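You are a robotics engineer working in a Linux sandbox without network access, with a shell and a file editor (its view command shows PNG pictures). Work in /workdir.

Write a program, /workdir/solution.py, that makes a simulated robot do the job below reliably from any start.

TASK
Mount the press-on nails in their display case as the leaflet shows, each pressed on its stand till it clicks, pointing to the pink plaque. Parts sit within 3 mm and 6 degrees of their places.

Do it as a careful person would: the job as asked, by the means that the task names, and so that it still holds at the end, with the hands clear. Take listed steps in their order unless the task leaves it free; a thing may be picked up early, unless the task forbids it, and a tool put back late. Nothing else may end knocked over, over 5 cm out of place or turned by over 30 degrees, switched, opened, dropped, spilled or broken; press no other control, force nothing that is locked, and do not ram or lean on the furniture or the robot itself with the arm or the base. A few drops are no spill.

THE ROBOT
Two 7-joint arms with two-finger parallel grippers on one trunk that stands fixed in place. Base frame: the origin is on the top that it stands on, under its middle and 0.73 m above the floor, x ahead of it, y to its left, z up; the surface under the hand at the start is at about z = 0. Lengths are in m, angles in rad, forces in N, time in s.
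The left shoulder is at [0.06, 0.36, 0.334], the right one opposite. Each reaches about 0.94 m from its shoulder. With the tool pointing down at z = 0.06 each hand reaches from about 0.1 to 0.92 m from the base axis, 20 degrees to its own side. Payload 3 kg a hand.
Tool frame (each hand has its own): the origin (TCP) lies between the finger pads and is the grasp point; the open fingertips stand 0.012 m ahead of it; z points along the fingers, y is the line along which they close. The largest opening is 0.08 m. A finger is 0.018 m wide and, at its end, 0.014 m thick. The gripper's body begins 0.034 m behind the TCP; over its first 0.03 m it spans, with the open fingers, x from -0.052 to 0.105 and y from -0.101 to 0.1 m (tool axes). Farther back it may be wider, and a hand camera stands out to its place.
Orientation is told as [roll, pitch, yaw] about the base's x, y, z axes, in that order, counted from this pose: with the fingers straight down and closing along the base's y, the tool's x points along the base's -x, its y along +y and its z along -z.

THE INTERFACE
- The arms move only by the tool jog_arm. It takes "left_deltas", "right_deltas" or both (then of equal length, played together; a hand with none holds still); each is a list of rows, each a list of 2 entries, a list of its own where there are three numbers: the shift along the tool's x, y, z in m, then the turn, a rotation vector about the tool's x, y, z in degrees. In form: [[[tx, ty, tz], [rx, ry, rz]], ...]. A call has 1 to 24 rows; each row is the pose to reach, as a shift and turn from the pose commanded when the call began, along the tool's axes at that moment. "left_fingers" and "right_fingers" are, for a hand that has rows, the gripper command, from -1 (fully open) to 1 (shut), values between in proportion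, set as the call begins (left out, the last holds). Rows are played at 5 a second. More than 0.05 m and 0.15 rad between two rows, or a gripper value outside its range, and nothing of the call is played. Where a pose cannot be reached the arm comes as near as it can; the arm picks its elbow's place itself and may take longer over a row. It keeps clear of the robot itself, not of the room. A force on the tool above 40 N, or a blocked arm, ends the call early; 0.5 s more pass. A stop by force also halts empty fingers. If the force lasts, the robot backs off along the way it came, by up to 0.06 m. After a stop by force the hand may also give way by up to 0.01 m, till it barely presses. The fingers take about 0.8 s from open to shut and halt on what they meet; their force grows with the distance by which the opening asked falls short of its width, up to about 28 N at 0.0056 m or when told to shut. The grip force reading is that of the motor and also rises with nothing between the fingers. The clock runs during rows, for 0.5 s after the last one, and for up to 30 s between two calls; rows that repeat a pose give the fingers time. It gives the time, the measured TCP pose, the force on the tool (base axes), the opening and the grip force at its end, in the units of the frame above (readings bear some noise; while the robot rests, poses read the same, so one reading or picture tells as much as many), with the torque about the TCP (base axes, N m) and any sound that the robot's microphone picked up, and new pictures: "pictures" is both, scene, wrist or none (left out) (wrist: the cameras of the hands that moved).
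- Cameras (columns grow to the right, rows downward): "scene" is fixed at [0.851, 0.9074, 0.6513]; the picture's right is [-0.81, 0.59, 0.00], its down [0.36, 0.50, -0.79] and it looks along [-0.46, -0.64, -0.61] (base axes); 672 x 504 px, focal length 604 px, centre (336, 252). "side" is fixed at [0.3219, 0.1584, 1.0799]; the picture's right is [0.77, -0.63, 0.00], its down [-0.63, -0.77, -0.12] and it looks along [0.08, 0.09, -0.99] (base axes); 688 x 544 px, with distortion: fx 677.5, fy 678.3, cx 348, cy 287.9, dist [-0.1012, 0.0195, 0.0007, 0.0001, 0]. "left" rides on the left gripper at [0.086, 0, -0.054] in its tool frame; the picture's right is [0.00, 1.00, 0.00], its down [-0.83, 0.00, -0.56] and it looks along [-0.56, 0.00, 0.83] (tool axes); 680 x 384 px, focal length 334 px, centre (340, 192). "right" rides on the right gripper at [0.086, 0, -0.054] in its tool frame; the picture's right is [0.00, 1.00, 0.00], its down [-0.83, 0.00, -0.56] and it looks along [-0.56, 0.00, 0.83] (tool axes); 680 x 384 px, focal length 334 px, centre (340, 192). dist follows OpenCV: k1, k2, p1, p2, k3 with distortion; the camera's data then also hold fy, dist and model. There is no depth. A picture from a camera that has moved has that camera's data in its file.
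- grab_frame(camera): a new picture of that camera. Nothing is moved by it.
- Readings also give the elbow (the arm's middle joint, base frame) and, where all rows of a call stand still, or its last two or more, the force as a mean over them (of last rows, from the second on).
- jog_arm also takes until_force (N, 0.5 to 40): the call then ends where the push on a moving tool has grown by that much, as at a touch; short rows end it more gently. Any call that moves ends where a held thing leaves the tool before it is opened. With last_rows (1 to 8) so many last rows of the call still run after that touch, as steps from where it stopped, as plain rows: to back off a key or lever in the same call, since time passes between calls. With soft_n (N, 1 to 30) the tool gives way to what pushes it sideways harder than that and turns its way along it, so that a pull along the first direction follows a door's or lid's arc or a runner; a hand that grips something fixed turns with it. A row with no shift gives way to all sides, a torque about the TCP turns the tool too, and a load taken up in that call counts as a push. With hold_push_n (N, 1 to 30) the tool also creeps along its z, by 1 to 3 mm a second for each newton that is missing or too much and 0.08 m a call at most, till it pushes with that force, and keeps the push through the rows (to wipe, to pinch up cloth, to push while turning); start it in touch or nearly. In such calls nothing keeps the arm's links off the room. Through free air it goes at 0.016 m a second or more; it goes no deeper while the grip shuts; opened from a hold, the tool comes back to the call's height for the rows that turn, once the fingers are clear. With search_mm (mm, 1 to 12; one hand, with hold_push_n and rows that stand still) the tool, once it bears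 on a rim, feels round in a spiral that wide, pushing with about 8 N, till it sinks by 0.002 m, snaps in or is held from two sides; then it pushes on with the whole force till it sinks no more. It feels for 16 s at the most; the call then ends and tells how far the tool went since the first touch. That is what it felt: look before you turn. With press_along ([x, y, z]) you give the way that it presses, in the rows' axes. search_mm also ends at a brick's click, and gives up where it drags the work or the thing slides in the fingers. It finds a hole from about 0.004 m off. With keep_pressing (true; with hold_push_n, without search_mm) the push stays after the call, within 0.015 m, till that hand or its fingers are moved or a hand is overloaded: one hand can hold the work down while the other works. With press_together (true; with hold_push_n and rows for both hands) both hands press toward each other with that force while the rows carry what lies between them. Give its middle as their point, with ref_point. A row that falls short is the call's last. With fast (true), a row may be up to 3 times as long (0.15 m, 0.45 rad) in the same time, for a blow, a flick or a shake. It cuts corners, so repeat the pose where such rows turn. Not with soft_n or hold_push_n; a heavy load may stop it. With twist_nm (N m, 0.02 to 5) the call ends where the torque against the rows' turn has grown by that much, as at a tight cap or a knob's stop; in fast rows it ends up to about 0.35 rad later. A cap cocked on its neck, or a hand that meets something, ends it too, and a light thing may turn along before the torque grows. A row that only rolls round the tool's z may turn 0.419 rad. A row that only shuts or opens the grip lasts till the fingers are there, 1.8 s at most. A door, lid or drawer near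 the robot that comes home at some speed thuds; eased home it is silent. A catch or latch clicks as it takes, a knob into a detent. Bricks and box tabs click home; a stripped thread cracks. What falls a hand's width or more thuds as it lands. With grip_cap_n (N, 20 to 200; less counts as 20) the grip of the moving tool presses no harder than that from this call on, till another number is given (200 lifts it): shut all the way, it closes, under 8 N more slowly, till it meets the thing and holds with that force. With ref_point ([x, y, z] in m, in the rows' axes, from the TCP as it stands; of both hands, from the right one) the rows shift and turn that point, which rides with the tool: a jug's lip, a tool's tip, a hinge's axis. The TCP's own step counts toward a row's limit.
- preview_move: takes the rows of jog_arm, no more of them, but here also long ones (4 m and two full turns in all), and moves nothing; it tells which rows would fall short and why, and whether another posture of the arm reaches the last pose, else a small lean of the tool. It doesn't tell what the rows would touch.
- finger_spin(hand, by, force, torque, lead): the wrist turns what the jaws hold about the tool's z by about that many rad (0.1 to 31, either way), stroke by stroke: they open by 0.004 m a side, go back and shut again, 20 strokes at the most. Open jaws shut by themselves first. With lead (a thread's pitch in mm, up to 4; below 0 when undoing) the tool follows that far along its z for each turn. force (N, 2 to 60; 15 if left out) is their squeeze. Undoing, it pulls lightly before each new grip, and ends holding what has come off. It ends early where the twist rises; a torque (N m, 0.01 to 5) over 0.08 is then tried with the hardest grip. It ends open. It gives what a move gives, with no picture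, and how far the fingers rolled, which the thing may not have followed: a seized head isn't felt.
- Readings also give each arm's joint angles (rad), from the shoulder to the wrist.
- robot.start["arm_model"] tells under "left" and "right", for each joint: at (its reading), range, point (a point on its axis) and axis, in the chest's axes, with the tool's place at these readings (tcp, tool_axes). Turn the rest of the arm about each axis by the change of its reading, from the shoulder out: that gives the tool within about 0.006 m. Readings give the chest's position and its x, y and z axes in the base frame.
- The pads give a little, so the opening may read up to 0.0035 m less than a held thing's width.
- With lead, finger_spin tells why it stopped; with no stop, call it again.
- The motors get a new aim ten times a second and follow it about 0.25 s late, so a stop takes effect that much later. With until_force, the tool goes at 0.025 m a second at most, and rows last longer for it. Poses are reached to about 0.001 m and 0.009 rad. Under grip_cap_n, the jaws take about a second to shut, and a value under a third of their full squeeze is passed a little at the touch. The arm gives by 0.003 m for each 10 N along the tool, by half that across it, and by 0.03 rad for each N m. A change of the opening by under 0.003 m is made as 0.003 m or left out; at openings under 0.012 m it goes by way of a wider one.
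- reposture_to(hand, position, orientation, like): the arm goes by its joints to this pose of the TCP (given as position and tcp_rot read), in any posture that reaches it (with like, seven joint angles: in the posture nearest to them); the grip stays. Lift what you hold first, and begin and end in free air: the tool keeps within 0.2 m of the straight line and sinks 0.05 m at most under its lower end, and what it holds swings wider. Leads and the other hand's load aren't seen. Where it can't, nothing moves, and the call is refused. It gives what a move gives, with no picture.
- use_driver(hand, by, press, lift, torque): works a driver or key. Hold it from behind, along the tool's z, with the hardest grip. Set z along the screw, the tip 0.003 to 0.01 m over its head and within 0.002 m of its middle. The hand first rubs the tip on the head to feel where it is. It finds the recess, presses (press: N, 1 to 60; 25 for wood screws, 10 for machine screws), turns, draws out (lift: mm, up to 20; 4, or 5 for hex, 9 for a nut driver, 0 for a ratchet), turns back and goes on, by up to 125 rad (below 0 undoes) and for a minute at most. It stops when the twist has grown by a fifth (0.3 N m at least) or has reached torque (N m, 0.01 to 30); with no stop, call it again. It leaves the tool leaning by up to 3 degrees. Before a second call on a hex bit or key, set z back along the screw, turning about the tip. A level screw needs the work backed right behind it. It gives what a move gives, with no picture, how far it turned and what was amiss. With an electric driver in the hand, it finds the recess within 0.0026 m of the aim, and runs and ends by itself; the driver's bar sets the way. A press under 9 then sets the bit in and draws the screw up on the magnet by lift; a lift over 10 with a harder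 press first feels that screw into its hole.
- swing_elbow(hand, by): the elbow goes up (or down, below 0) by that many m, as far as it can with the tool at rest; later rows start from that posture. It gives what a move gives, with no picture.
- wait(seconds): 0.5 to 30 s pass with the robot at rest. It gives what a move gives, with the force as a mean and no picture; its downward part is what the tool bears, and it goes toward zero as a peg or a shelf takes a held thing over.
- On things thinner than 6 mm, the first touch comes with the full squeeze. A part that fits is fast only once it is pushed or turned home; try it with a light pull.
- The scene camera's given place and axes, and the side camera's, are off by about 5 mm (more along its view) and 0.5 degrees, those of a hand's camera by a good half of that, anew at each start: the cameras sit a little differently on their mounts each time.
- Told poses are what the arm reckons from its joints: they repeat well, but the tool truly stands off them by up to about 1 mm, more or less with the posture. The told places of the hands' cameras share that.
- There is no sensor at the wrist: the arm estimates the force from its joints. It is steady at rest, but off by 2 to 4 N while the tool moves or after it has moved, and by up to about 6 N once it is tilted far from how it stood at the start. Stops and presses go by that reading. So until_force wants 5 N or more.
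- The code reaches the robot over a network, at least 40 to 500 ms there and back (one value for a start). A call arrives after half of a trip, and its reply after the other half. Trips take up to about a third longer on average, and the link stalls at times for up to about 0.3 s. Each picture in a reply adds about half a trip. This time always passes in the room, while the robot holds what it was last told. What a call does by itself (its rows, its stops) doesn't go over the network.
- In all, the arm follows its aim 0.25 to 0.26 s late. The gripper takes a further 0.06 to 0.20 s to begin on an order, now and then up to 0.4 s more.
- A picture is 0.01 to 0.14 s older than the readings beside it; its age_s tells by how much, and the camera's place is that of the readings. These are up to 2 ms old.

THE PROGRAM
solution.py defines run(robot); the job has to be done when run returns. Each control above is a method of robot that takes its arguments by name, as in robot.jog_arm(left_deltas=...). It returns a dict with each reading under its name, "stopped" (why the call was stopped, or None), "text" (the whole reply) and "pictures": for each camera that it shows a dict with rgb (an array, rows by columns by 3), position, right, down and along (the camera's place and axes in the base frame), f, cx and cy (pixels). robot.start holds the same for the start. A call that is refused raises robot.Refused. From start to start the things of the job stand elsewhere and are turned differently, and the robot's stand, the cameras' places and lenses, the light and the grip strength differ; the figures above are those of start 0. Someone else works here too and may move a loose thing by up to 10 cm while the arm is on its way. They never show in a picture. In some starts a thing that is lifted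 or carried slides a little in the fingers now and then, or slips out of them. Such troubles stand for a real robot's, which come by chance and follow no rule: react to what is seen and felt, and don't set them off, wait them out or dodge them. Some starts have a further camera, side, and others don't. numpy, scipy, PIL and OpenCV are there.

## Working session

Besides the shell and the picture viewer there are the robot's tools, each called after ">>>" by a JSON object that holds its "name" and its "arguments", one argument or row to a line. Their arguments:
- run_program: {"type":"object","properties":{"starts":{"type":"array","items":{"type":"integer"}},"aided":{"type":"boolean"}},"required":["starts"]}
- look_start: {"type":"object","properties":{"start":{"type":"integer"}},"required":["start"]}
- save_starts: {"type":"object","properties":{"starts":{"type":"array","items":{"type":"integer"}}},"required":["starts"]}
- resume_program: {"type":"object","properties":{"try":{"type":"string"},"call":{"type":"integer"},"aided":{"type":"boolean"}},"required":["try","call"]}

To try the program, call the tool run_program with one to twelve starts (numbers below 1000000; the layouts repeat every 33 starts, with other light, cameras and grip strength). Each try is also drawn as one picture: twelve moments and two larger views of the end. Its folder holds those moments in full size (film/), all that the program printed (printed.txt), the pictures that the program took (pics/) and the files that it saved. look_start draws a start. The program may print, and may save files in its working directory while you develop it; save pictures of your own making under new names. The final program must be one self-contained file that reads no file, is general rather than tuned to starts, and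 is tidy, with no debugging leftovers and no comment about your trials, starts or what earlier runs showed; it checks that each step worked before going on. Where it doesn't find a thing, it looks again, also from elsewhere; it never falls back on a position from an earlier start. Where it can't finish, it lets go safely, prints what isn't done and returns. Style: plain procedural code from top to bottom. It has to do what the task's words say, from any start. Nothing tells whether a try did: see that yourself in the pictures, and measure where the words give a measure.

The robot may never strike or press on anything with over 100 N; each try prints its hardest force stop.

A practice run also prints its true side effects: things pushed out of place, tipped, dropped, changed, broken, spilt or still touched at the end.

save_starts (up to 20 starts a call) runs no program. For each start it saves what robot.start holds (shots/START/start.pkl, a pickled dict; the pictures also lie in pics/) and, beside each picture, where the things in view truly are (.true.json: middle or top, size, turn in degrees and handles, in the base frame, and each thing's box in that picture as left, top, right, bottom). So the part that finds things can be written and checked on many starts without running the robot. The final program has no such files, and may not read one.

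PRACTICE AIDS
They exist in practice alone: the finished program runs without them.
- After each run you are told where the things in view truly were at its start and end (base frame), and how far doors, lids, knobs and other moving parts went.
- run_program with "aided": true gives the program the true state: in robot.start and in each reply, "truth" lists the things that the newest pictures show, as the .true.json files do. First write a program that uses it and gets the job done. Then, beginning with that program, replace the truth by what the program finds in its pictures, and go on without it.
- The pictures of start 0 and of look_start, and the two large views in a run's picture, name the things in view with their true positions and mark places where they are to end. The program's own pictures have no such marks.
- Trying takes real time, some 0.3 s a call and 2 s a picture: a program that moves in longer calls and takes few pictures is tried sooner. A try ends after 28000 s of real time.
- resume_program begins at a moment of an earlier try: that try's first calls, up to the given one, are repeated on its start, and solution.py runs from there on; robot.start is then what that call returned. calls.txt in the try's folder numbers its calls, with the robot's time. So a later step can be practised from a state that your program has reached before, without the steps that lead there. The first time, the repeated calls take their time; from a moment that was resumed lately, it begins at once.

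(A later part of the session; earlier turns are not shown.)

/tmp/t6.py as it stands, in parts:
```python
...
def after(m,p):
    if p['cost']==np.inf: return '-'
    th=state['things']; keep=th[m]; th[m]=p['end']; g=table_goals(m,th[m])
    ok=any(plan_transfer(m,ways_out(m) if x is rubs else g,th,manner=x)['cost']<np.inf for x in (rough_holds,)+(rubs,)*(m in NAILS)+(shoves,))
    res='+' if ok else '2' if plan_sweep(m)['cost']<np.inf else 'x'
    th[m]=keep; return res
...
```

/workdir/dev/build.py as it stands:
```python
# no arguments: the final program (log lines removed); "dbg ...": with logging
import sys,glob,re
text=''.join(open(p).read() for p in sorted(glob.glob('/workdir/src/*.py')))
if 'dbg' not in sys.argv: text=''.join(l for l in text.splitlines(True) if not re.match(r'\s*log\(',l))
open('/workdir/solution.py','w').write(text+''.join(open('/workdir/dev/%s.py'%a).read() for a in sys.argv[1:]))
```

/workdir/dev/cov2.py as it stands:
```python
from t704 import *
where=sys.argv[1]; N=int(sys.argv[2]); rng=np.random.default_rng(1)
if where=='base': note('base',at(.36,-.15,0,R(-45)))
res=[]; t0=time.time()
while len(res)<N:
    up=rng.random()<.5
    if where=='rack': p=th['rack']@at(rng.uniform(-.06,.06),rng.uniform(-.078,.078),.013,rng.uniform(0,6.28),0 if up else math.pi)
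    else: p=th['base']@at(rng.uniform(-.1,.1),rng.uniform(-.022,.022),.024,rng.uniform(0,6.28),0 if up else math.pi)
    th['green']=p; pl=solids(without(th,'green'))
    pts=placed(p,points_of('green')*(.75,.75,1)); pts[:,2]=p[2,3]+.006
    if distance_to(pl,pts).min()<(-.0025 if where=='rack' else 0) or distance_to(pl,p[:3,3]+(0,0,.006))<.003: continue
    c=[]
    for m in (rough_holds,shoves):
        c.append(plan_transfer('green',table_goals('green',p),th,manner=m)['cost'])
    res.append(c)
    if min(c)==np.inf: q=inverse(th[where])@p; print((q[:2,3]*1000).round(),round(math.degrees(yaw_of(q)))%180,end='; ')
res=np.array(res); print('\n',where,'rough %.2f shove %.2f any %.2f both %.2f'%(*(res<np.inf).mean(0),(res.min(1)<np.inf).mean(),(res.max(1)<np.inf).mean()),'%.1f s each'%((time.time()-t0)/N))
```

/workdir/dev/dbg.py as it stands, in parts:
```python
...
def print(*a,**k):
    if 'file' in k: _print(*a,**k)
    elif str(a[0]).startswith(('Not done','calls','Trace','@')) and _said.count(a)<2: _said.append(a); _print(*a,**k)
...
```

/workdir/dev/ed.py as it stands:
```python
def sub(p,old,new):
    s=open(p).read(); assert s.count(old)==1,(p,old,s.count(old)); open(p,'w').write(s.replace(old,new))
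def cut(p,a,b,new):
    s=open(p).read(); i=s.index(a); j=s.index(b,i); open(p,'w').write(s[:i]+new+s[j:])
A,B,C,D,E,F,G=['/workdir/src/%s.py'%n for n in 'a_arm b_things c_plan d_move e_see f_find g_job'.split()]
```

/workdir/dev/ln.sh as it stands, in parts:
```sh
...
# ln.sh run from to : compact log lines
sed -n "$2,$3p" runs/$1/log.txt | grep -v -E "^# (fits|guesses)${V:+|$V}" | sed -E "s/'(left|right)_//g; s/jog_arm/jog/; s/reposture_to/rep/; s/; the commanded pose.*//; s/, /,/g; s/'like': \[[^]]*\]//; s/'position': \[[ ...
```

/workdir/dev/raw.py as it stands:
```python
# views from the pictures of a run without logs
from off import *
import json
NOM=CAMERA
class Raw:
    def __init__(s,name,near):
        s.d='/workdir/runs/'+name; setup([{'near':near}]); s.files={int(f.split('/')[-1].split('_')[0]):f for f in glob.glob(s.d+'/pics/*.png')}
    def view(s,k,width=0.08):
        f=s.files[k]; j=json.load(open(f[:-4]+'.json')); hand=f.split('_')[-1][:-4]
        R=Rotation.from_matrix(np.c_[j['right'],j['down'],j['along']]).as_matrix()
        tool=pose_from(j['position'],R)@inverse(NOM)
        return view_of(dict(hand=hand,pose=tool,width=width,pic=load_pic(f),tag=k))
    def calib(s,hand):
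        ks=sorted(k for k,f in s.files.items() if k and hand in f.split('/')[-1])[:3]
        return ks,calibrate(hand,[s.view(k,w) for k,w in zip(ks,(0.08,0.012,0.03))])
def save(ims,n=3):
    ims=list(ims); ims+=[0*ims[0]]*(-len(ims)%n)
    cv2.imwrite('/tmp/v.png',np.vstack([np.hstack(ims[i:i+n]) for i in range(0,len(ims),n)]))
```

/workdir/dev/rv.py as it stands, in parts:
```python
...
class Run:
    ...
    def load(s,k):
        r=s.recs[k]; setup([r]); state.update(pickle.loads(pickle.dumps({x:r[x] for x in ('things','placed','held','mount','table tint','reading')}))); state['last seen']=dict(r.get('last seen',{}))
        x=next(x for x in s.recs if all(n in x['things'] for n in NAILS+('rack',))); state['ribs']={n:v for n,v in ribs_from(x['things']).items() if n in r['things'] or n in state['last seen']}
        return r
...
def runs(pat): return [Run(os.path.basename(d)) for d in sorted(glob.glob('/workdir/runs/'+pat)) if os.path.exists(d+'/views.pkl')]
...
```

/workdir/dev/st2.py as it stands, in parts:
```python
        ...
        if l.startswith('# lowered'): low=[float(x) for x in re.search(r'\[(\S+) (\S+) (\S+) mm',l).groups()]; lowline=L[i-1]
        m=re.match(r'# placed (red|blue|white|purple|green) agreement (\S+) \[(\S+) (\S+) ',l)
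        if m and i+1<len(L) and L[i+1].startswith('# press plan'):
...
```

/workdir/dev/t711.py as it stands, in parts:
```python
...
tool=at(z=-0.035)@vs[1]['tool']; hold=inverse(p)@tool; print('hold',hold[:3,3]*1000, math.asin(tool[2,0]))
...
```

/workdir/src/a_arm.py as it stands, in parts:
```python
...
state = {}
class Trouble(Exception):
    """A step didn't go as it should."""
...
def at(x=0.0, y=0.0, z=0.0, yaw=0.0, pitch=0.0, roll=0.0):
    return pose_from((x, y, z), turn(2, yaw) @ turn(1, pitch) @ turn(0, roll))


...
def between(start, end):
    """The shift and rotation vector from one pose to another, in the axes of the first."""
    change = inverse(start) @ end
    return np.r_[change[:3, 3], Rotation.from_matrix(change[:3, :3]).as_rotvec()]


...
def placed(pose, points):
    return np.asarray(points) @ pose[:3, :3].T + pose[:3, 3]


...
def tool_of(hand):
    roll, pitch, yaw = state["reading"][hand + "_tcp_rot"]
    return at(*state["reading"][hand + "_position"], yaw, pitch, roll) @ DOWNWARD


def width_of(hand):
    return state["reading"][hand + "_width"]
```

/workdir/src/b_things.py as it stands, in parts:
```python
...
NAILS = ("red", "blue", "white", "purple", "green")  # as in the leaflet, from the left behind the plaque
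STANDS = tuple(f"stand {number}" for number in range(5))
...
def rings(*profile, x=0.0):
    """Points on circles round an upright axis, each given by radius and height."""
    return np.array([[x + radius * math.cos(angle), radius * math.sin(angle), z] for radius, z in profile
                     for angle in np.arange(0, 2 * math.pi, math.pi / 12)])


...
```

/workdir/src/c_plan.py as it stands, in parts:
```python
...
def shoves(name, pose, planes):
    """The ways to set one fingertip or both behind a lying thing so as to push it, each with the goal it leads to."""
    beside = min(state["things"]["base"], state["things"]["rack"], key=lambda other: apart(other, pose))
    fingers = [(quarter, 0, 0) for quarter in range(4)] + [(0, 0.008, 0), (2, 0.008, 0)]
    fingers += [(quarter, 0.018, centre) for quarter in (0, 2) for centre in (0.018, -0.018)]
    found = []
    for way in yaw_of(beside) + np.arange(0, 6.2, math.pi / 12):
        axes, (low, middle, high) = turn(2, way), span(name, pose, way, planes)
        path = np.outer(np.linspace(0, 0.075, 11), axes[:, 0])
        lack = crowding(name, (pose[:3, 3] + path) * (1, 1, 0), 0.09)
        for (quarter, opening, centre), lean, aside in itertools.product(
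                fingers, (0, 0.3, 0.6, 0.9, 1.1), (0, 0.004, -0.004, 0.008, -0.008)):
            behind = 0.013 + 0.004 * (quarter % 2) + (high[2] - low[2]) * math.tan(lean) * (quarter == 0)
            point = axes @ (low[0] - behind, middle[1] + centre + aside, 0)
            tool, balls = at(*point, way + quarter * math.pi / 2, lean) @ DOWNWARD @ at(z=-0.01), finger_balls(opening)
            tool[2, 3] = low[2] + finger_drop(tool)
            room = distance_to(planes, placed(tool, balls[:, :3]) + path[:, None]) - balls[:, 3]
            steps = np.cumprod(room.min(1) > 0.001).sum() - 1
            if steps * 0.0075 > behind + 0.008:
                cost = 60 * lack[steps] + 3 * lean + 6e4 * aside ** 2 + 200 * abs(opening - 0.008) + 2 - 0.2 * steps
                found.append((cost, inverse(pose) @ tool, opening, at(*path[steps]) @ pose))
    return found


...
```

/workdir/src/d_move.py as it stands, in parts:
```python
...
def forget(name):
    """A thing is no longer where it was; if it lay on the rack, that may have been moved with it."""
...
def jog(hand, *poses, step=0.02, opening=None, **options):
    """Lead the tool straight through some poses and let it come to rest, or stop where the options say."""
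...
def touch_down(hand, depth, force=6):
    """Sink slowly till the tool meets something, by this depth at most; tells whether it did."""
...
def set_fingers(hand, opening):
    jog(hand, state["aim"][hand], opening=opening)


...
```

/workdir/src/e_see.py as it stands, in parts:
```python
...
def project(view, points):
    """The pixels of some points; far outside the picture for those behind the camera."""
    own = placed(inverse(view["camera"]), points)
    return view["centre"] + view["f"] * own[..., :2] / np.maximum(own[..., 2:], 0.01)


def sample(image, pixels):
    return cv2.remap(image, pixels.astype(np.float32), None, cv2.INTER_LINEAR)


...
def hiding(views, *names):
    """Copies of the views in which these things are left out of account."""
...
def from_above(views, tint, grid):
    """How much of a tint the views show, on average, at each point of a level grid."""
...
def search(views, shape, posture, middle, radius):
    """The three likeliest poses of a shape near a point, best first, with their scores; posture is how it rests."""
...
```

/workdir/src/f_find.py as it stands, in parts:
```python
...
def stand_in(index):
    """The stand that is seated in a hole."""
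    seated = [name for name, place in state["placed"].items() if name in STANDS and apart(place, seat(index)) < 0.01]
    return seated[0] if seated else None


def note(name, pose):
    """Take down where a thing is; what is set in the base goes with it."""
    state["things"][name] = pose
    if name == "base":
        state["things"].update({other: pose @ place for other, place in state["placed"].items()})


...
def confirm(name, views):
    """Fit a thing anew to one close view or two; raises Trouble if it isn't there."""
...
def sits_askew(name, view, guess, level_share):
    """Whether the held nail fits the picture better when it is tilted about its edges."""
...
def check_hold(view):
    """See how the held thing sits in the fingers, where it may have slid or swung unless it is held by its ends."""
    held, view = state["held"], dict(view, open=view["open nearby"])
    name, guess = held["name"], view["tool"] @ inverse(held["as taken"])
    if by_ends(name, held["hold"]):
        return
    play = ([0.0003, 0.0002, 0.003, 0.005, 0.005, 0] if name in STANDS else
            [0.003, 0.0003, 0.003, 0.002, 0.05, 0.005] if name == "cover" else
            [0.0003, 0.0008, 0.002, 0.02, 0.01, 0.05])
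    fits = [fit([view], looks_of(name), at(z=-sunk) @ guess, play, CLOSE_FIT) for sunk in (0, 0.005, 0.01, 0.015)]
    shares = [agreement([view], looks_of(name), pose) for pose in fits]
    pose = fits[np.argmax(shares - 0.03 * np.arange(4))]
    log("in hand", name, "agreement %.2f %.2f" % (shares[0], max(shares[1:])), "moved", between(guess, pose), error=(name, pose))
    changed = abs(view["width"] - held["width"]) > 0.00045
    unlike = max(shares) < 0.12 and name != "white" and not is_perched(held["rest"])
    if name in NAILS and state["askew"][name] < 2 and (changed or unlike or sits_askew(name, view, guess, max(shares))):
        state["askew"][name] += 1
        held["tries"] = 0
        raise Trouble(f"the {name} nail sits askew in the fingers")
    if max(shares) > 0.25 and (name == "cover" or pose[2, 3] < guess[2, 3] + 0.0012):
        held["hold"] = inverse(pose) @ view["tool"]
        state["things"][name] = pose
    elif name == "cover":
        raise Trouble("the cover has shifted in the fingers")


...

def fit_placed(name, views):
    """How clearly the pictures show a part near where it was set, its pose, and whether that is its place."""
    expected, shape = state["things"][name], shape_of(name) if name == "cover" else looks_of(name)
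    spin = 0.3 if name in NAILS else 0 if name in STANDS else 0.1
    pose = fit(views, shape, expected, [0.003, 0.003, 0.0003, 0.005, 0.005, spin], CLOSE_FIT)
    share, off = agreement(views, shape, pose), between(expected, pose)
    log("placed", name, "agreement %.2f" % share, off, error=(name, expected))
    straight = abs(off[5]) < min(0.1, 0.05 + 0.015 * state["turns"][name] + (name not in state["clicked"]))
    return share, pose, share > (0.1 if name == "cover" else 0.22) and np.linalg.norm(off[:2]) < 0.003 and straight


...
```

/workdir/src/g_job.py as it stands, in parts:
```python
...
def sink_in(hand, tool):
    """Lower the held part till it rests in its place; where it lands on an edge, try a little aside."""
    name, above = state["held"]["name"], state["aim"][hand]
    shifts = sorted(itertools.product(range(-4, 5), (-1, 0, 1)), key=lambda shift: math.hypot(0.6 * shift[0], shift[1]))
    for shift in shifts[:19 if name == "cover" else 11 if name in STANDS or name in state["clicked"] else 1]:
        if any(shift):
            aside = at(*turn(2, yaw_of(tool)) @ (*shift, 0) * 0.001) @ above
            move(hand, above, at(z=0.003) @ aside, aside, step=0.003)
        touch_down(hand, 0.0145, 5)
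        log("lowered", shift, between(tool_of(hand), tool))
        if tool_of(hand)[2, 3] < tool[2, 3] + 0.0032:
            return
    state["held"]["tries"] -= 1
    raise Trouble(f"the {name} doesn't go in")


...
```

```bash
cd /workdir/dev && sed -i 's/(quarter, 0.018, centre)/(quarter, 0.022, centre)/' ../src/c_plan.py; export OMP_NUM_THREADS=1; (timeout 550 python3 cov2.py base 120 > /tmp/b.txt 2>&1; wait); cat /tmp/b.txt | cut -c1-1500; ls; cat exp_topple.py; cat dbg.py | head -80
```

```text
([6, 8, 11], np.float32(0.7083443))
[-15.   4.] 9; [-22. -12.] 123; [-57.  -8.] 15; [-56.  -8.] 45; [19.  2.] 57; [-54.   3.] 152; [20. -2.] 122; 
 base rough 0.64 shove 0.92 any 0.94 both 0.62 0.7 s each
a.png
ask.py
ask2.py
b.png
body.py
body2.py
body3.py
body4.py
body5.py
body6.py
build.py
col.py
cov.py
cov2.py
crop.py
cv.py
data.py
dbg.py
drops.py
ed.py
eg.py
ev.sh
exp2.py
exp_body.py
exp_cover.py
exp_drag.py
exp_drop.py
exp_drop2.py
exp_flip.py
exp_gap.py
exp_hand.py
exp_ins.py
exp_nail.py
exp_ref.py
exp_resume.py
exp_skip.py
exp_slow.py
exp_snap.py
exp_survey.py
exp_sweep.py
exp_topple.py
fake.py
fe.py
fs.py
fu.py
fu2.py
fu3.py
g1.py
g2.py
g3.py
g4.py
g5.py
g6.py
g7.py
g8.py
g9.py
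gp.py
gr.py
h1.py
h10.py
h11.py
h12.py
h2.py
h3.py
h4.py
h5.py
h6.py
h7.py
h8.py
h9.py
hist.py
it.py
k1.py
k2.py
k3.py
k4.py
k5.py
k6.py
k6all.sh
k7.py
kin.py
lay.png
lay.py
leafs.py
lf.py
lg.sh
lib0.py
lib1.py
ln.sh
m0.png
m12.png
m18.png
m24.png
m30.png
m6.png
mont.py
mont2.py
off.py
ortho.py
ov.py
pa.py
plot.py
pole.py
probe.py
ps.py
ps2.py
pt.py
pv.py
raw.py
rb.py
rk.py
rv.py
s0.png
s12.png
s24.png
sf.py
sk.py
sn.py
st.py
st1.py
st2.py
st3.py
st4.py
summ.py
summ.txt
sv.py
t1.py
t2.py
t3.py
t4.py
t5.py
t6.py
t6b.py
t7.py
t704.py
t711.py
tc.py
tc2.py
tile.py
tilts.py
tr.sh
tri.py
u1.py
u2.py
u3.py
u4.py
u5.py
wc.py
wc2.py
wd.py
we.py
we2.py
wn.py
zoom.py
zz.py

# ---- development only: the cover is laid on its side or its top, to practise righting it
_count=[0]; _work=work_on; _rolls=rolls
def arrange_base(): state['base arranged']=True
def steps_left(): return [] if _count[0]>3 else [('cover',['cover'],place_of('cover'))]
def work_on(names,place):
    global rolls
    th=state['things']
    if state['held']: return set_down()
    log('plan STATE',th['cover'][2,2],error=('cover',th['cover'])); print('@%.0f'%th['cover'][2,2],state['robot'].n,end='; ')
    if _count[0]==2 and abs(th['cover'][2,1])>.9:
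        _count[0]=3; rolls=lambda n,p,pl: [(c,at(z=.068,pitch=math.pi)@h,o,g@inverse(at(z=.068,pitch=math.pi))) for c,h,o,g in _rolls(n,p@at(z=.068,pitch=math.pi),pl)]
        try: right_cover()
        finally: rolls=_rolls
        return
    if not is_upright(th['cover']):
        if state['robot'].n>220: _count[0]=9
        return _work(names,place)
    _count[0]+=1
    if _count[0]>3: return
    gs=table_goals('cover',th['cover'])
    if not pick(plan_transfer('cover',gs,th)): _count[0]-=1; return
    h=state['held']; hand=h['hand']
    g=carry([x@grounded('cover',at(roll=s*.7)) for x in gs for s in (1,-1)]); jog(hand,at(z=.003)@g@h['hold'],until_force=10)
    state['held']=None; set_fingers(hand,.08); jog(hand,state['aim'][hand]@at(z=-.09)); forget('cover')


# ---- development only
import pickle, time, traceback
TRUE={'nail display base':'base','clear cover':'cover','leaflet':'leaflet','nail drying block':'rack'}
def short(t): return TRUE.get(t['name']) or (t['name'].split()[0] if 'tip' in t['name'] else 'stand' if t['name']=='nail stand' else t['name'])
class Logged:
    def __init__(s,r): s.r=r; s.start=r.start; s.Refused=r.Refused; s.n=0; s.pic=0; s.f=open('log.txt','w'); s.truth=r.start.get('truth') or []; s.views=[]
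    def __getattr__(s,name):
        def f(**kw):
            s.n+=1
            a={k:((len(v),np.round(v[-1],4).tolist()) if k.endswith('deltas') else np.round(v,3).tolist() if isinstance(v,(list,float)) else v) for k,v in kw.items() if k not in('hand','orientation')}
            try: r=getattr(s.r,name)(**kw)
            except s.Refused as e:
                print(s.n,name,a,'REFUSED',e,file=s.f,flush=True); raise
            h='left' if 'left' in str(kw) else 'right'
            extra=[l for l in r['text'].split('\n') if not l.startswith(('left_','left e','left j','right_','right e','right j','chest','time','stops so'))]
            if name=='grab_frame':
                s.pic+=1; print(s.n,'picture',s.pic,h,file=s.f,flush=True)
                if 'truth' in r: s.truth=r['truth']+[t for t in s.truth if t['name'] not in [u['name'] for u in r['truth']]]
                s.views.append(dict(n=s.n,hand=h,reading={k:v for k,v in state['reading'].items() if k not in('pictures','text','truth')},truth=r.get('truth'),**{k:pickle.loads(pickle.dumps(state[k])) for k in state if k not in ('robot','reading','rng')}))
                pickle.dump(s.views,open('views.pkl','wb'))
            else: print(s.n,name,h[0],a,'->',r.get('time'),r.get(h+'_position'),r.get(h+'_tcp_rot'),'F',r.get(h+'_wrist_force'),'w',r.get(h+'_width'),r.get(h+'_joint angles'),[e[:200] for e in extra],file=s.f,flush=True)
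            return r
        return f
def fmt(a): return '[%.1f %.1f %.1f mm %.1f %.1f %.1f deg]'%(*a[:3]*1000,*np.degrees(a[3:])) if isinstance(a,np.ndarray) and a.shape==(6,) else np.round(a,4) if isinstance(a,(float,np.ndarray)) else a
def log(*a,error=None):
    a=[fmt(x) for x in a]
    if error and getattr(state['robot'],'truth',None):
        name,pose=error; pts=placed(pose,points_of(name)); c=pose[:3,3] if name in NAILS else placed(pose,(points_of(name).min(0)+points_of(name).max(0))/2)
        ts=[t for t in state['robot'].truth if short(t)==name.split()[0]]
        if ts:
            t=min(ts,key=lambda t:np.linalg.norm(c-t['centre'])); d=1000*(c-t['centre'])
            a.append('| err %.1f %.1f %.1f yaw %.0f tilt %.0f true tilt %s'%(*d,0 if name in STANDS else math.degrees(wrap(yaw_of(pose)-math.radians(t['yaw']))),math.degrees(math.acos(min(pose[2,2],1))),t.get('tilt')))
    print('#',*a,file=state['robot'].f,flush=True)
_run=run
import builtins; _print=builtins.print
_said=[]
def print(*a,**k):
    if 'file' in k: _print(*a,**k)
    elif str(a[0]).startswith(('Not done','calls','Trace','@')) and _said.count(a)<2: _said.append(a); _print(*a,**k)
def run(robot):
    t=time.time(); c=time.process_time(); r=Logged(robot)
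    try: _run(r)
    except Exception: print(traceback.format_exc()[-700:]); print(traceback.format_exc(),file=r.f,flush=True)
    print('calls',r.n,'pics',r.pic,'real %.0f cpu %.0f'%(time.time()-t,time.process_time()-c))
```

```bash
cd /workdir/dev && cat exp_drop2.py | head -40; cat > up1.py <<'E'
from rv import *
import raw
def measures(name,views):
    pose=state['things'][name]; out=[]
    for v in views:
        px=project(v,placed(pose,np.outer(np.r_[np.linspace(.01,.04,16),.0455],(0,0,1))))
        g=sample(v['tints']['gold'],px[None])[0]; o=sample(v['open'],px[None])[0]>.99
        r=np.linalg.norm(np.diff(project(v,placed(pose,[(0,0,.0455)]*2)+[[0,0,0],v['camera'][:3,0]*.004]),axis=0))
        far=(np.linalg.norm(px-px[-1],axis=1)>r)&o
        out.append(min(1-g[-1] if o[-1] else 1,g[far].mean() if far.any() else 1))
    ring=placed(pose,rings((0.02,0.016)))
    stray=max(from_above([v],'gold',ring[None]).sum() for v in hiding(views,*STANDS))
    return round(float(min(out)),2),round(float(stray),2)
res=[]
for r in runs(sys.argv[1]):
    for k,a in r.after.items():
        ls=[m for m in (re.match(r'placed (stand \d) agreement (\S+) .*err (\S+) (\S+) (\S+) yaw \S+ tilt \S+ true tilt (\S+)',l) for l in a) if m]
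        if not ls or k+1>=len(r.recs): continue
        two=r.recs[k]['n']-r.recs[k-1]['n']<5
        vs=[r.view(j) for j in ((k-1,k) if two else (k,))]
        try: note('base',state['things']['base']); confirm('base',vs)
        except Trouble: continue
        for m in ls:
            if m[1] in state['things']:
                good=np.linalg.norm([float(m[i]) for i in (3,4,5)])<3.5 and float(m[6])<8
                res.append((bool(good),float(m[2]),*measures(m[1],vs),r.d[-12:],k+1,m[1]))
pickle.dump(res,open(sys.argv[2],'wb'))
E
sed -i '/^import raw/d' up1.py; export OMP_NUM_THREADS=1; (timeout 560 python3 up1.py '05[47]_*' /tmp/u1.pkl & (timeout 560 python3 up1.py '044_start334' /tmp/u3.pkl;  timeout 500 python3 up1.py '05[58]_*' /tmp/u2.pkl); wait); python3 - <<'E'
import pickle,numpy as np
R=sum([pickle.load(open('/tmp/u%d.pkl'%i,'rb')) for i in (1,2,3)],[])
G=[r for r in R if r[0]]; print(len(G)); print(np.percentile([r[2] for r in G],[0,.5,1,2,5,10,50])); print(np.percentile([r[3] for r in G],[50,90,95,98,99,99.5,100]))
print(sorted(G,key=lambda r:-r[3])[:6])
for r in R:
    if not r[0]: print(r)
E
```

```text
# ---- development only: the program itself lets parts fall, to practise picking them up again
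P_NAIL,P_STAND=.7,.25
_carry=carry; _dropped=set(); _skip=set(); _rng=[]
def carry(goals):
    held=state['held']; n,hand=held['name'],held['hand']
    if not _rng: _rng.append(np.random.default_rng(int(1e6*sum(state['robot'].start['pictures']['scene']['position']))%99991))
    rng=_rng[0]
    if n not in _dropped and n!='cover':
        _dropped.add(n)
        if rng.random()<(P_NAIL if n in NAILS else P_STAND):
            u=rng.random(); aim=state['aim'][hand]; log('DROP',n,'%.2f'%u)
            if u<.55 and n in NAILS:
                d=(state['things']['rack']-aim)[:2,3]*rng.uniform(0,.5)+rng.normal(0,.008,2); jog(hand,at(*d,-rng.uniform(.03,.07))@aim)
            else: _carry(goals); jog(hand,at(*rng.normal(0,.006,2),-rng.uniform(.03,.065))@state['aim'][hand])
            state['held']=None; set_fingers(hand,width_of(hand)+.01); forget(n)
            raise Trouble(f'the {n} slipped out (test)')
    return _carry(goals)
_steps=steps_left; _missing=missing; _back=back_off; _count=collections.Counter()
def steps_left(): return [s for s in _steps() if s[1][0] not in _skip]
def missing(): return [n for n in _missing() if n not in _skip]
def back_off():
    if steps_left():
        n=steps_left()[0][1][0]; _count[n]+=1+3*(n not in state['things'] and _count[n]>2)*0
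        if n in NAILS and not state['held'] and (_count[n]>30 or state['setbacks']>8): _skip.add(n); print('@skipped',n); log('TROUBLE skipped',n)
    _back()
1067
[0.    0.    0.    0.    0.422 0.75  0.95 ]
[0.01   0.02   0.02   0.02   0.03   0.0534 0.41  ]
[(True, 0.32, 0.03, 0.41, '058_start631', 83, 'stand 2'), (True, 0.4, 0.0, 0.17, '057_start545', 61, 'stand 4'), (True, 0.76, 0.88, 0.16, '058_start598', 101, 'stand 0'), (True, 0.75, 0.98, 0.1, '058_start598', 78, 'stand 0'), (True, 0.73, 0.9, 0.08, '058_start598', 19, 'stand 1'), (True, 0.39, 0.04, 0.06, '055_start538', 89, 'stand 2')]
(False, 0.1, 0.0, 2.93, '055_start530', 109, 'stand 0')
(False, 0.04, 0.0, 3.78, '055_start530', 111, 'stand 0')
(False, 0.52, 0.0, 0.01, '044_start334', 143, 'stand 0')
(False, 0.41, 0.01, 1.81, '044_start334', 158, 'stand 0')
(False, 0.42, 0.0, 1.71, '044_start334', 163, 'stand 0')
(False, 0.42, 0.0, 1.7, '044_start334', 168, 'stand 0')
(False, 0.44, 0.01, 1.72, '044_start334', 175, 'stand 0')
(False, 0.42, 0.0, 1.67, '044_start334', 183, 'stand 0')
(False, 0.42, 0.0, 1.52, '044_start334', 188, 'stand 0')
```

```bash
cd /workdir/dev && python3 - <<'E'
import sys
sys.path.insert(0,'/workdir/dev')
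from ed import *
sub(F, '''def fit_placed(name, views):
''', '''def shows_stray_gold(pose, views):
    """Whether gold shows round a stand's place, as it does when the stand has toppled with its foot in the hole."""
    ring = placed(pose, rings((0.02, 0.016)))[None]
    return any(from_above([view], "gold", ring).sum() > 0.8 for view in hiding(views, *STANDS))


def fit_placed(name, views):
''')
sub(F, '''    straight = abs(off[5])''', '''    if name in STANDS and share < 0.55 and shows_stray_gold(expected, views):
        share = 0
    straight = abs(off[5])''')
sub(F, '''    if name in NAILS and state["askew"][name] < 2 and (changed or unlike or sits_askew(name, view, guess, max(shares))):
        state["askew"][name] += 1
        held["tries"] = 0
        raise Trouble(f"the {name} nail sits askew in the fingers")
''', '''    askew = name in NAILS and (changed or unlike or sits_askew(name, view, guess, max(shares)))
    dangling = name in STANDS and max(shares) > 0.25 and pose[2, 3] < guess[2, 3] - 0.007
    if (askew or dangling) and state["askew"][name] < 2:
        state["askew"][name] += 1
        held["tries"] = 0
        raise Trouble(f"the {name} sits badly in the fingers")
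''')
sub(G, '''        touch_down(hand, 0.0145, 5)
        log("lowered", shift, between(tool_of(hand), tool))
''', '''        if not touch_down(hand, 0.0145, 5) and name in NAILS and tool_of(hand)[2, 3] < tool[2, 3] - 0.0025:
            forget(stand_in(NAILS.index(name)))
            raise Trouble(f"there is no stand under the {name} nail")
        log("lowered", shift, between(tool_of(hand), tool))
''')
E
python3 t711.py | tail -5 | cut -c1-60; cd ..; for r in 054 055 057 058; do echo $r; grep -h "# TROUBLE" runs/${r}_*/log.txt | sed -E 's/# TROUBLE (stand in hole .|[a-z]+ nail|cover) //; s/red|blue|white|purple|green/N/; s/stand [0-9]/S/; s/left|right/H/; s/row [0-9]+//' | cut -c1-50 | sort | uniq -c | sort -rn | head -7 | tr '\n' ';' | tr -s ' '; echo; done
```

```text
([7, 9, 12], np.float32(0.3852346)) ([54, 56, 58], np.float3
[ 217.78 -401.38   -0.06]
hold [ 2.65 -0.84 24.54] 0.7524962500529856
054
 22 the S is out of reach; 4 the N slipped out of the fingers; 4 the N isn't in its place; 3 the S slipped out of the fingers; 3 the H hand fell short: out of reach; 3 can't find the N; 2 the S doesn't go in;
055
 14 the N is out of reach; 9 the N isn't in its place; 5 the S slipped out of the fingers; 3 the N nail sits askew in the fingers; 3 the N doesn't go in; 3 the H hand fell short: out of reach; 2 the N slipped out of the fingers;
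057
 12 the N isn't in its place; 4 the N slipped out of the fingers; 4 the N nail sits askew in the fingers; 3 the H hand fell short: out of reach; 3 the H hand can't get low enough; 2 the base isn't where it was; 2 the S slipped out of the fingers;
058
 24 the cover isn't where it was; 17 the H hand fell short: out of reach; 10 the N isn't in its place; 5 the N nail sits askew in the fingers; 4 the N slipped out of the fingers; 3 the S slipped out of the fingers; 2 the base isn't where it was;Traceback (most recent call last):
  File "/workdir/dev/t711.py", line 13, in <module>
    check_hold(v); g=v['tool']@inverse(hold); print('slid',between(g,th[n])*1000, agreement([dict(v,open=v['open nearby'])],looks_of(n),g))
    ~~~~~~~~~~^^^
  File "/workdir/src/f_find.py", line 299, in check_hold
    raise Trouble(f"the {name} sits badly in the fingers")
off.Trouble: the stand 4 sits badly in the fingers
```

```bash
cd /workdir/dev && sed -i "s/^ims=\[\]/ims=[]; state['askew'][n]=2/" t711.py && python3 t711.py | tail -5 | cut -c1-50; cat > inhand.py <<'E'
# pictures with narrow fingers above the base, of runs without logs
import sys,glob,json,cv2,numpy as np
rows=[]
for s in sys.argv[2:]:
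    d='/workdir/runs/%s_start%s'%(sys.argv[1],s); calls=[l.split() for l in open(d+'/calls.txt')]
    fs=sorted((f for f in glob.glob(d+'/pics/*.png') if '/000_' not in f),key=lambda f:int(f.split('/')[-1].split('_')[0]))
    gi=[i for i,c in enumerate(calls) if c[3]=='grab_frame']; seq=''.join(c[3][0] for c in calls)
    import re
    for f,i in zip(fs,gi):
        if re.search('gjgj{5,}r+(gj)?$',seq[:i]) and re.match('gj?r+jj',seq[i:]):
            im=cv2.resize(cv2.imread(f)[264:384,280:400],None,fx=2.6,fy=2.6,interpolation=cv2.INTER_CUBIC); cv2.putText(im,s+' '+f.split('/')[-1][:5],(4,14),0,0.5,(0,255,255),1); rows.append(im)
n=4; rows+=[0*rows[0]]*(-len(rows)%n); print(len(rows))
cv2.imwrite('/tmp/v.png',np.vstack([np.hstack(rows[i:i+n]) for i in range(0,len(rows),n)][:4]))
E
python3 inhand.py 065 700 702 703 704 705 707 709
```

```text
stand 0 0.67 [-0.13  0.18  0.02] True [np.float32(
stand 1 0.66 [ 0.06 -0.21  0.01] True [np.float32(
stand 2 0.69 [-0.47  0.57  0.01] True [np.float32(
stand 3 0.8 [-0.26 -0.36  0.01] True [np.float32(0
stand 4 0 [-0.14 -0.22  0.01] False [np.float32(0.
4
```

View /tmp/v.png

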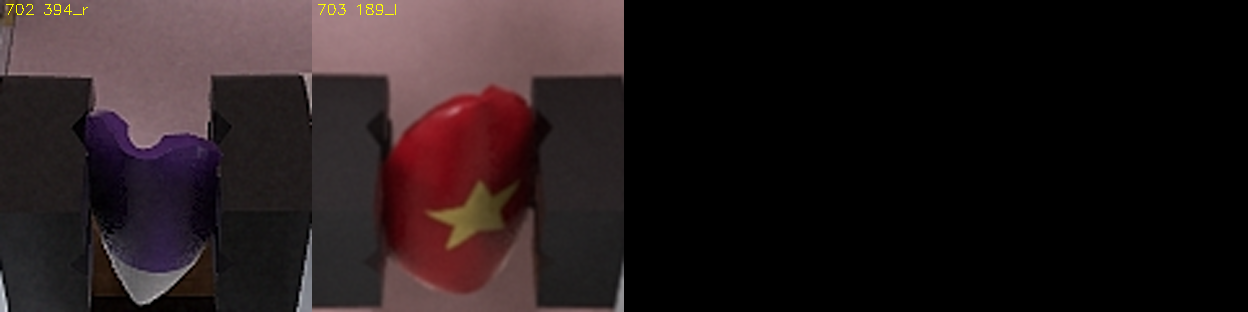

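```bash
cd /workdir/dev && python3 - <<'E'
import re
for s in (700,707):
    calls=[l.split() for l in open('/workdir/runs/065_start%d/calls.txt'%s)]
    print(''.join(c[3][0] for c in calls)[150:])
E
sed -i "s/if re.search(.*/if re.search('jgj{5,9}r+(gj)?\$',seq[:i]) and re.match('gj?r+j',seq[i:]) and not re.search('j{9}r+(gj)?\$',seq[:i]):/" inhand.py;  python3 inhand.py 065 700 702 703 704 705 707 709
```

```text
jgjgjjjjrgjgjjjjjjgrrrjgjjjjjjjjjgrrrrjgjgjjjjjjrjgjgjjjjjjjrgjgjjjjjjjjjjjgrrrrjgjjjjjjjjjjgrjgjgjjjjrgjgjrrjjjjjjjjrrrrgrgrgrgrrrrjgjgjjjjjrgjgjjjjjgrjgjjjjjjjjjgrrrrgrgrgrgrrrrjgjgjjjjjjrrrgrgrjgjgjjjjrgjgjjjjjjgrrrrjgjjjjjjjjjgrrrrjgjgjjjjjrgjgjjjjjjgrrrrjgjjjjjjjjgjrrrrgrgrrrrjgjgjjjjjrgjgjjjjjjjjjjjjjjgj
jjjjrgjgjjjjjgrjgjjjjjjjjjgrjgjgjjjjjjrjgjgjjjjjrgjgjjjjjgrjgjjjjjjjjjgrjgjgjjjjrgjgjrjjjjjjjjrrrrgrgrgrgrjgjgjjjjjrgjgjjjrgjgjjjjjgrrrrjgjjjjjjjjjjjgrjgjgjjjjjjrrrjgjgjjjjjjjjjrgjgjjjjjgrrrrjgjjjjjjjjjjgrjgjgjjjjrgjgjjjjjgrjgjjjjjjjjjjjgjrrrrgrgrrrrjgjgjjjjjrgjgjjjjjjjjjjjjgj
4
```

```bash
cd /workdir/dev && sed -i "s/if re.search(.*/if re.search('jgj{4,8}r+(gj)?\$',seq[:i]) and re.match('gj?r+jj',seq[i:]):/" inhand.py;  python3 inhand.py 065 700 702 703 704 705 707 709
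```

```text
12
```

View /tmp/v.png

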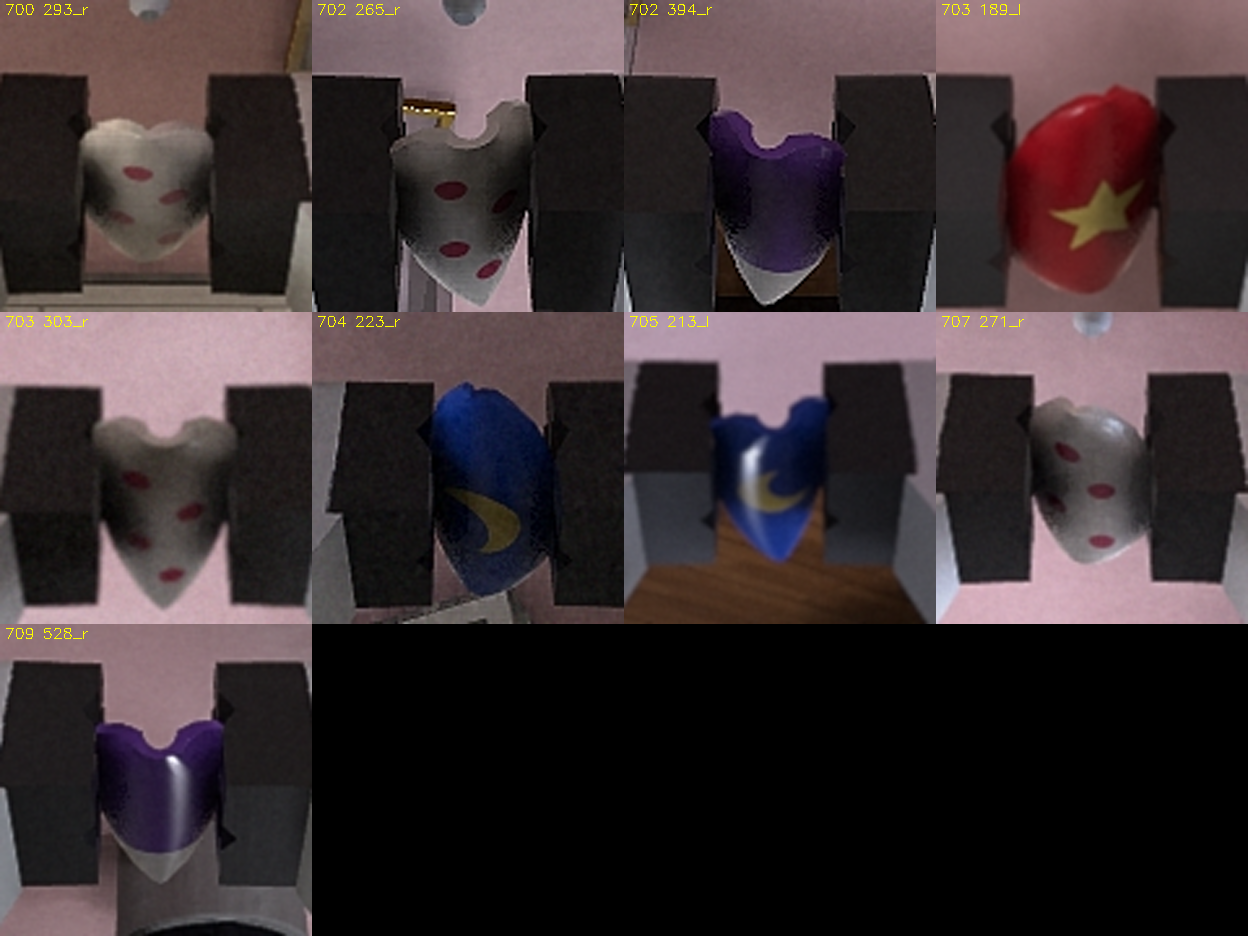

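```bash
cd /workdir && cat > dev/exp_drop3.py <<'E'

# ---- development only: the program itself lets nails fall into tight spots, to practise getting them out
_carry=carry; _dropped=set(); _skip=set(); _rng=[]
def carry(goals):
    held=state['held']; n,hand=held['name'],held['hand']; th=state['things']
    if not _rng: _rng.append(np.random.default_rng(int(1e6*sum(state['robot'].start['pictures']['scene']['position']))%99991))
    rng=_rng[0]
    if n not in _dropped and n in NAILS:
        aim=state['aim'][hand]; u=rng.random()
        if u<.3 or n=='red':
            d=th['rack'][:2,0]*rng.choice((-1,1))*rng.uniform(.006,.02); jog(hand,at(*d,-.065)@aim)
        elif goals[0][2,3]>.05:
            _carry(goals); jog(hand,at(*th['base'][:2,0]*-rng.uniform(.014,.021)+rng.normal(0,.002,2),-.062)@state['aim'][hand])
        else: return _carry(goals)
        _dropped.add(n); log('DROP',n,'%.2f'%u); state['fetches'][n]=1
        state['held']=None; set_fingers(hand,width_of(hand)+.01); forget(n)
        raise Trouble(f'the {n} slipped out (test)')
    return _carry(goals)
_steps=steps_left; _missing=missing; _back=back_off; _count=collections.Counter()
def steps_left(): return [s for s in _steps() if s[1][0] not in _skip and s[0]!='cover']
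def missing(): return [n for n in _missing() if n not in _skip]
def back_off():
    if steps_left():
        n=steps_left()[0][1][0]; _count[n]+=1
        if n in NAILS and not state['held'] and (_count[n]>30 or state['setbacks']>8): _skip.add(n); print('@skipped',n); log('TROUBLE skipped',n)
    _back()
E
python3 dev/build.py dbg exp_drop3; cat dev/tr.sh dev/ev.sh
```

```text
#!/bin/bash
# tr.sh run start... : troubles, repeated ones folded
r=$1; shift
for s in "$@"; do echo "== $s"; grep -n "TROUBLE" runs/${r}_start$s/log.txt | sed -E 's/# TROUBLE //; s/stopped in row [0-9]+ \((left|right) hand\): the force on the tool/F/; s/stand in hole/hole/' | cut -c1-${W:-80} | awk -F: '{k=$0; sub(/^[0-9]+:/,"",k); if(k==p){n++}else{if(NR>1)printf "%s%s | ",q,(n>1?" x"n:""); q=$0;p=k;n=1}} END{if(NR)print q,(n>1?" x"n:"")}' | cut -c1-${M:-900}; done
#!/bin/bash
# ev.sh run from to : events between two log lines
grep -n -E "^# (plan|make|found|hand over|meeting|TROUBLE|carry cost inf|after grip${X:+|$X})" runs/$1/log.txt | awk -F: -v a=$2 -v b=$3 '$1>=a && $1<=b' | sed -E 's/:# / /; s/after grip \[[^]]*\]/grip/; s/true tilt/T/; s/agreement //; s/ mm / /; s/ deg//' | cut -c1-${W:-110} | head -${4:-30}
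```

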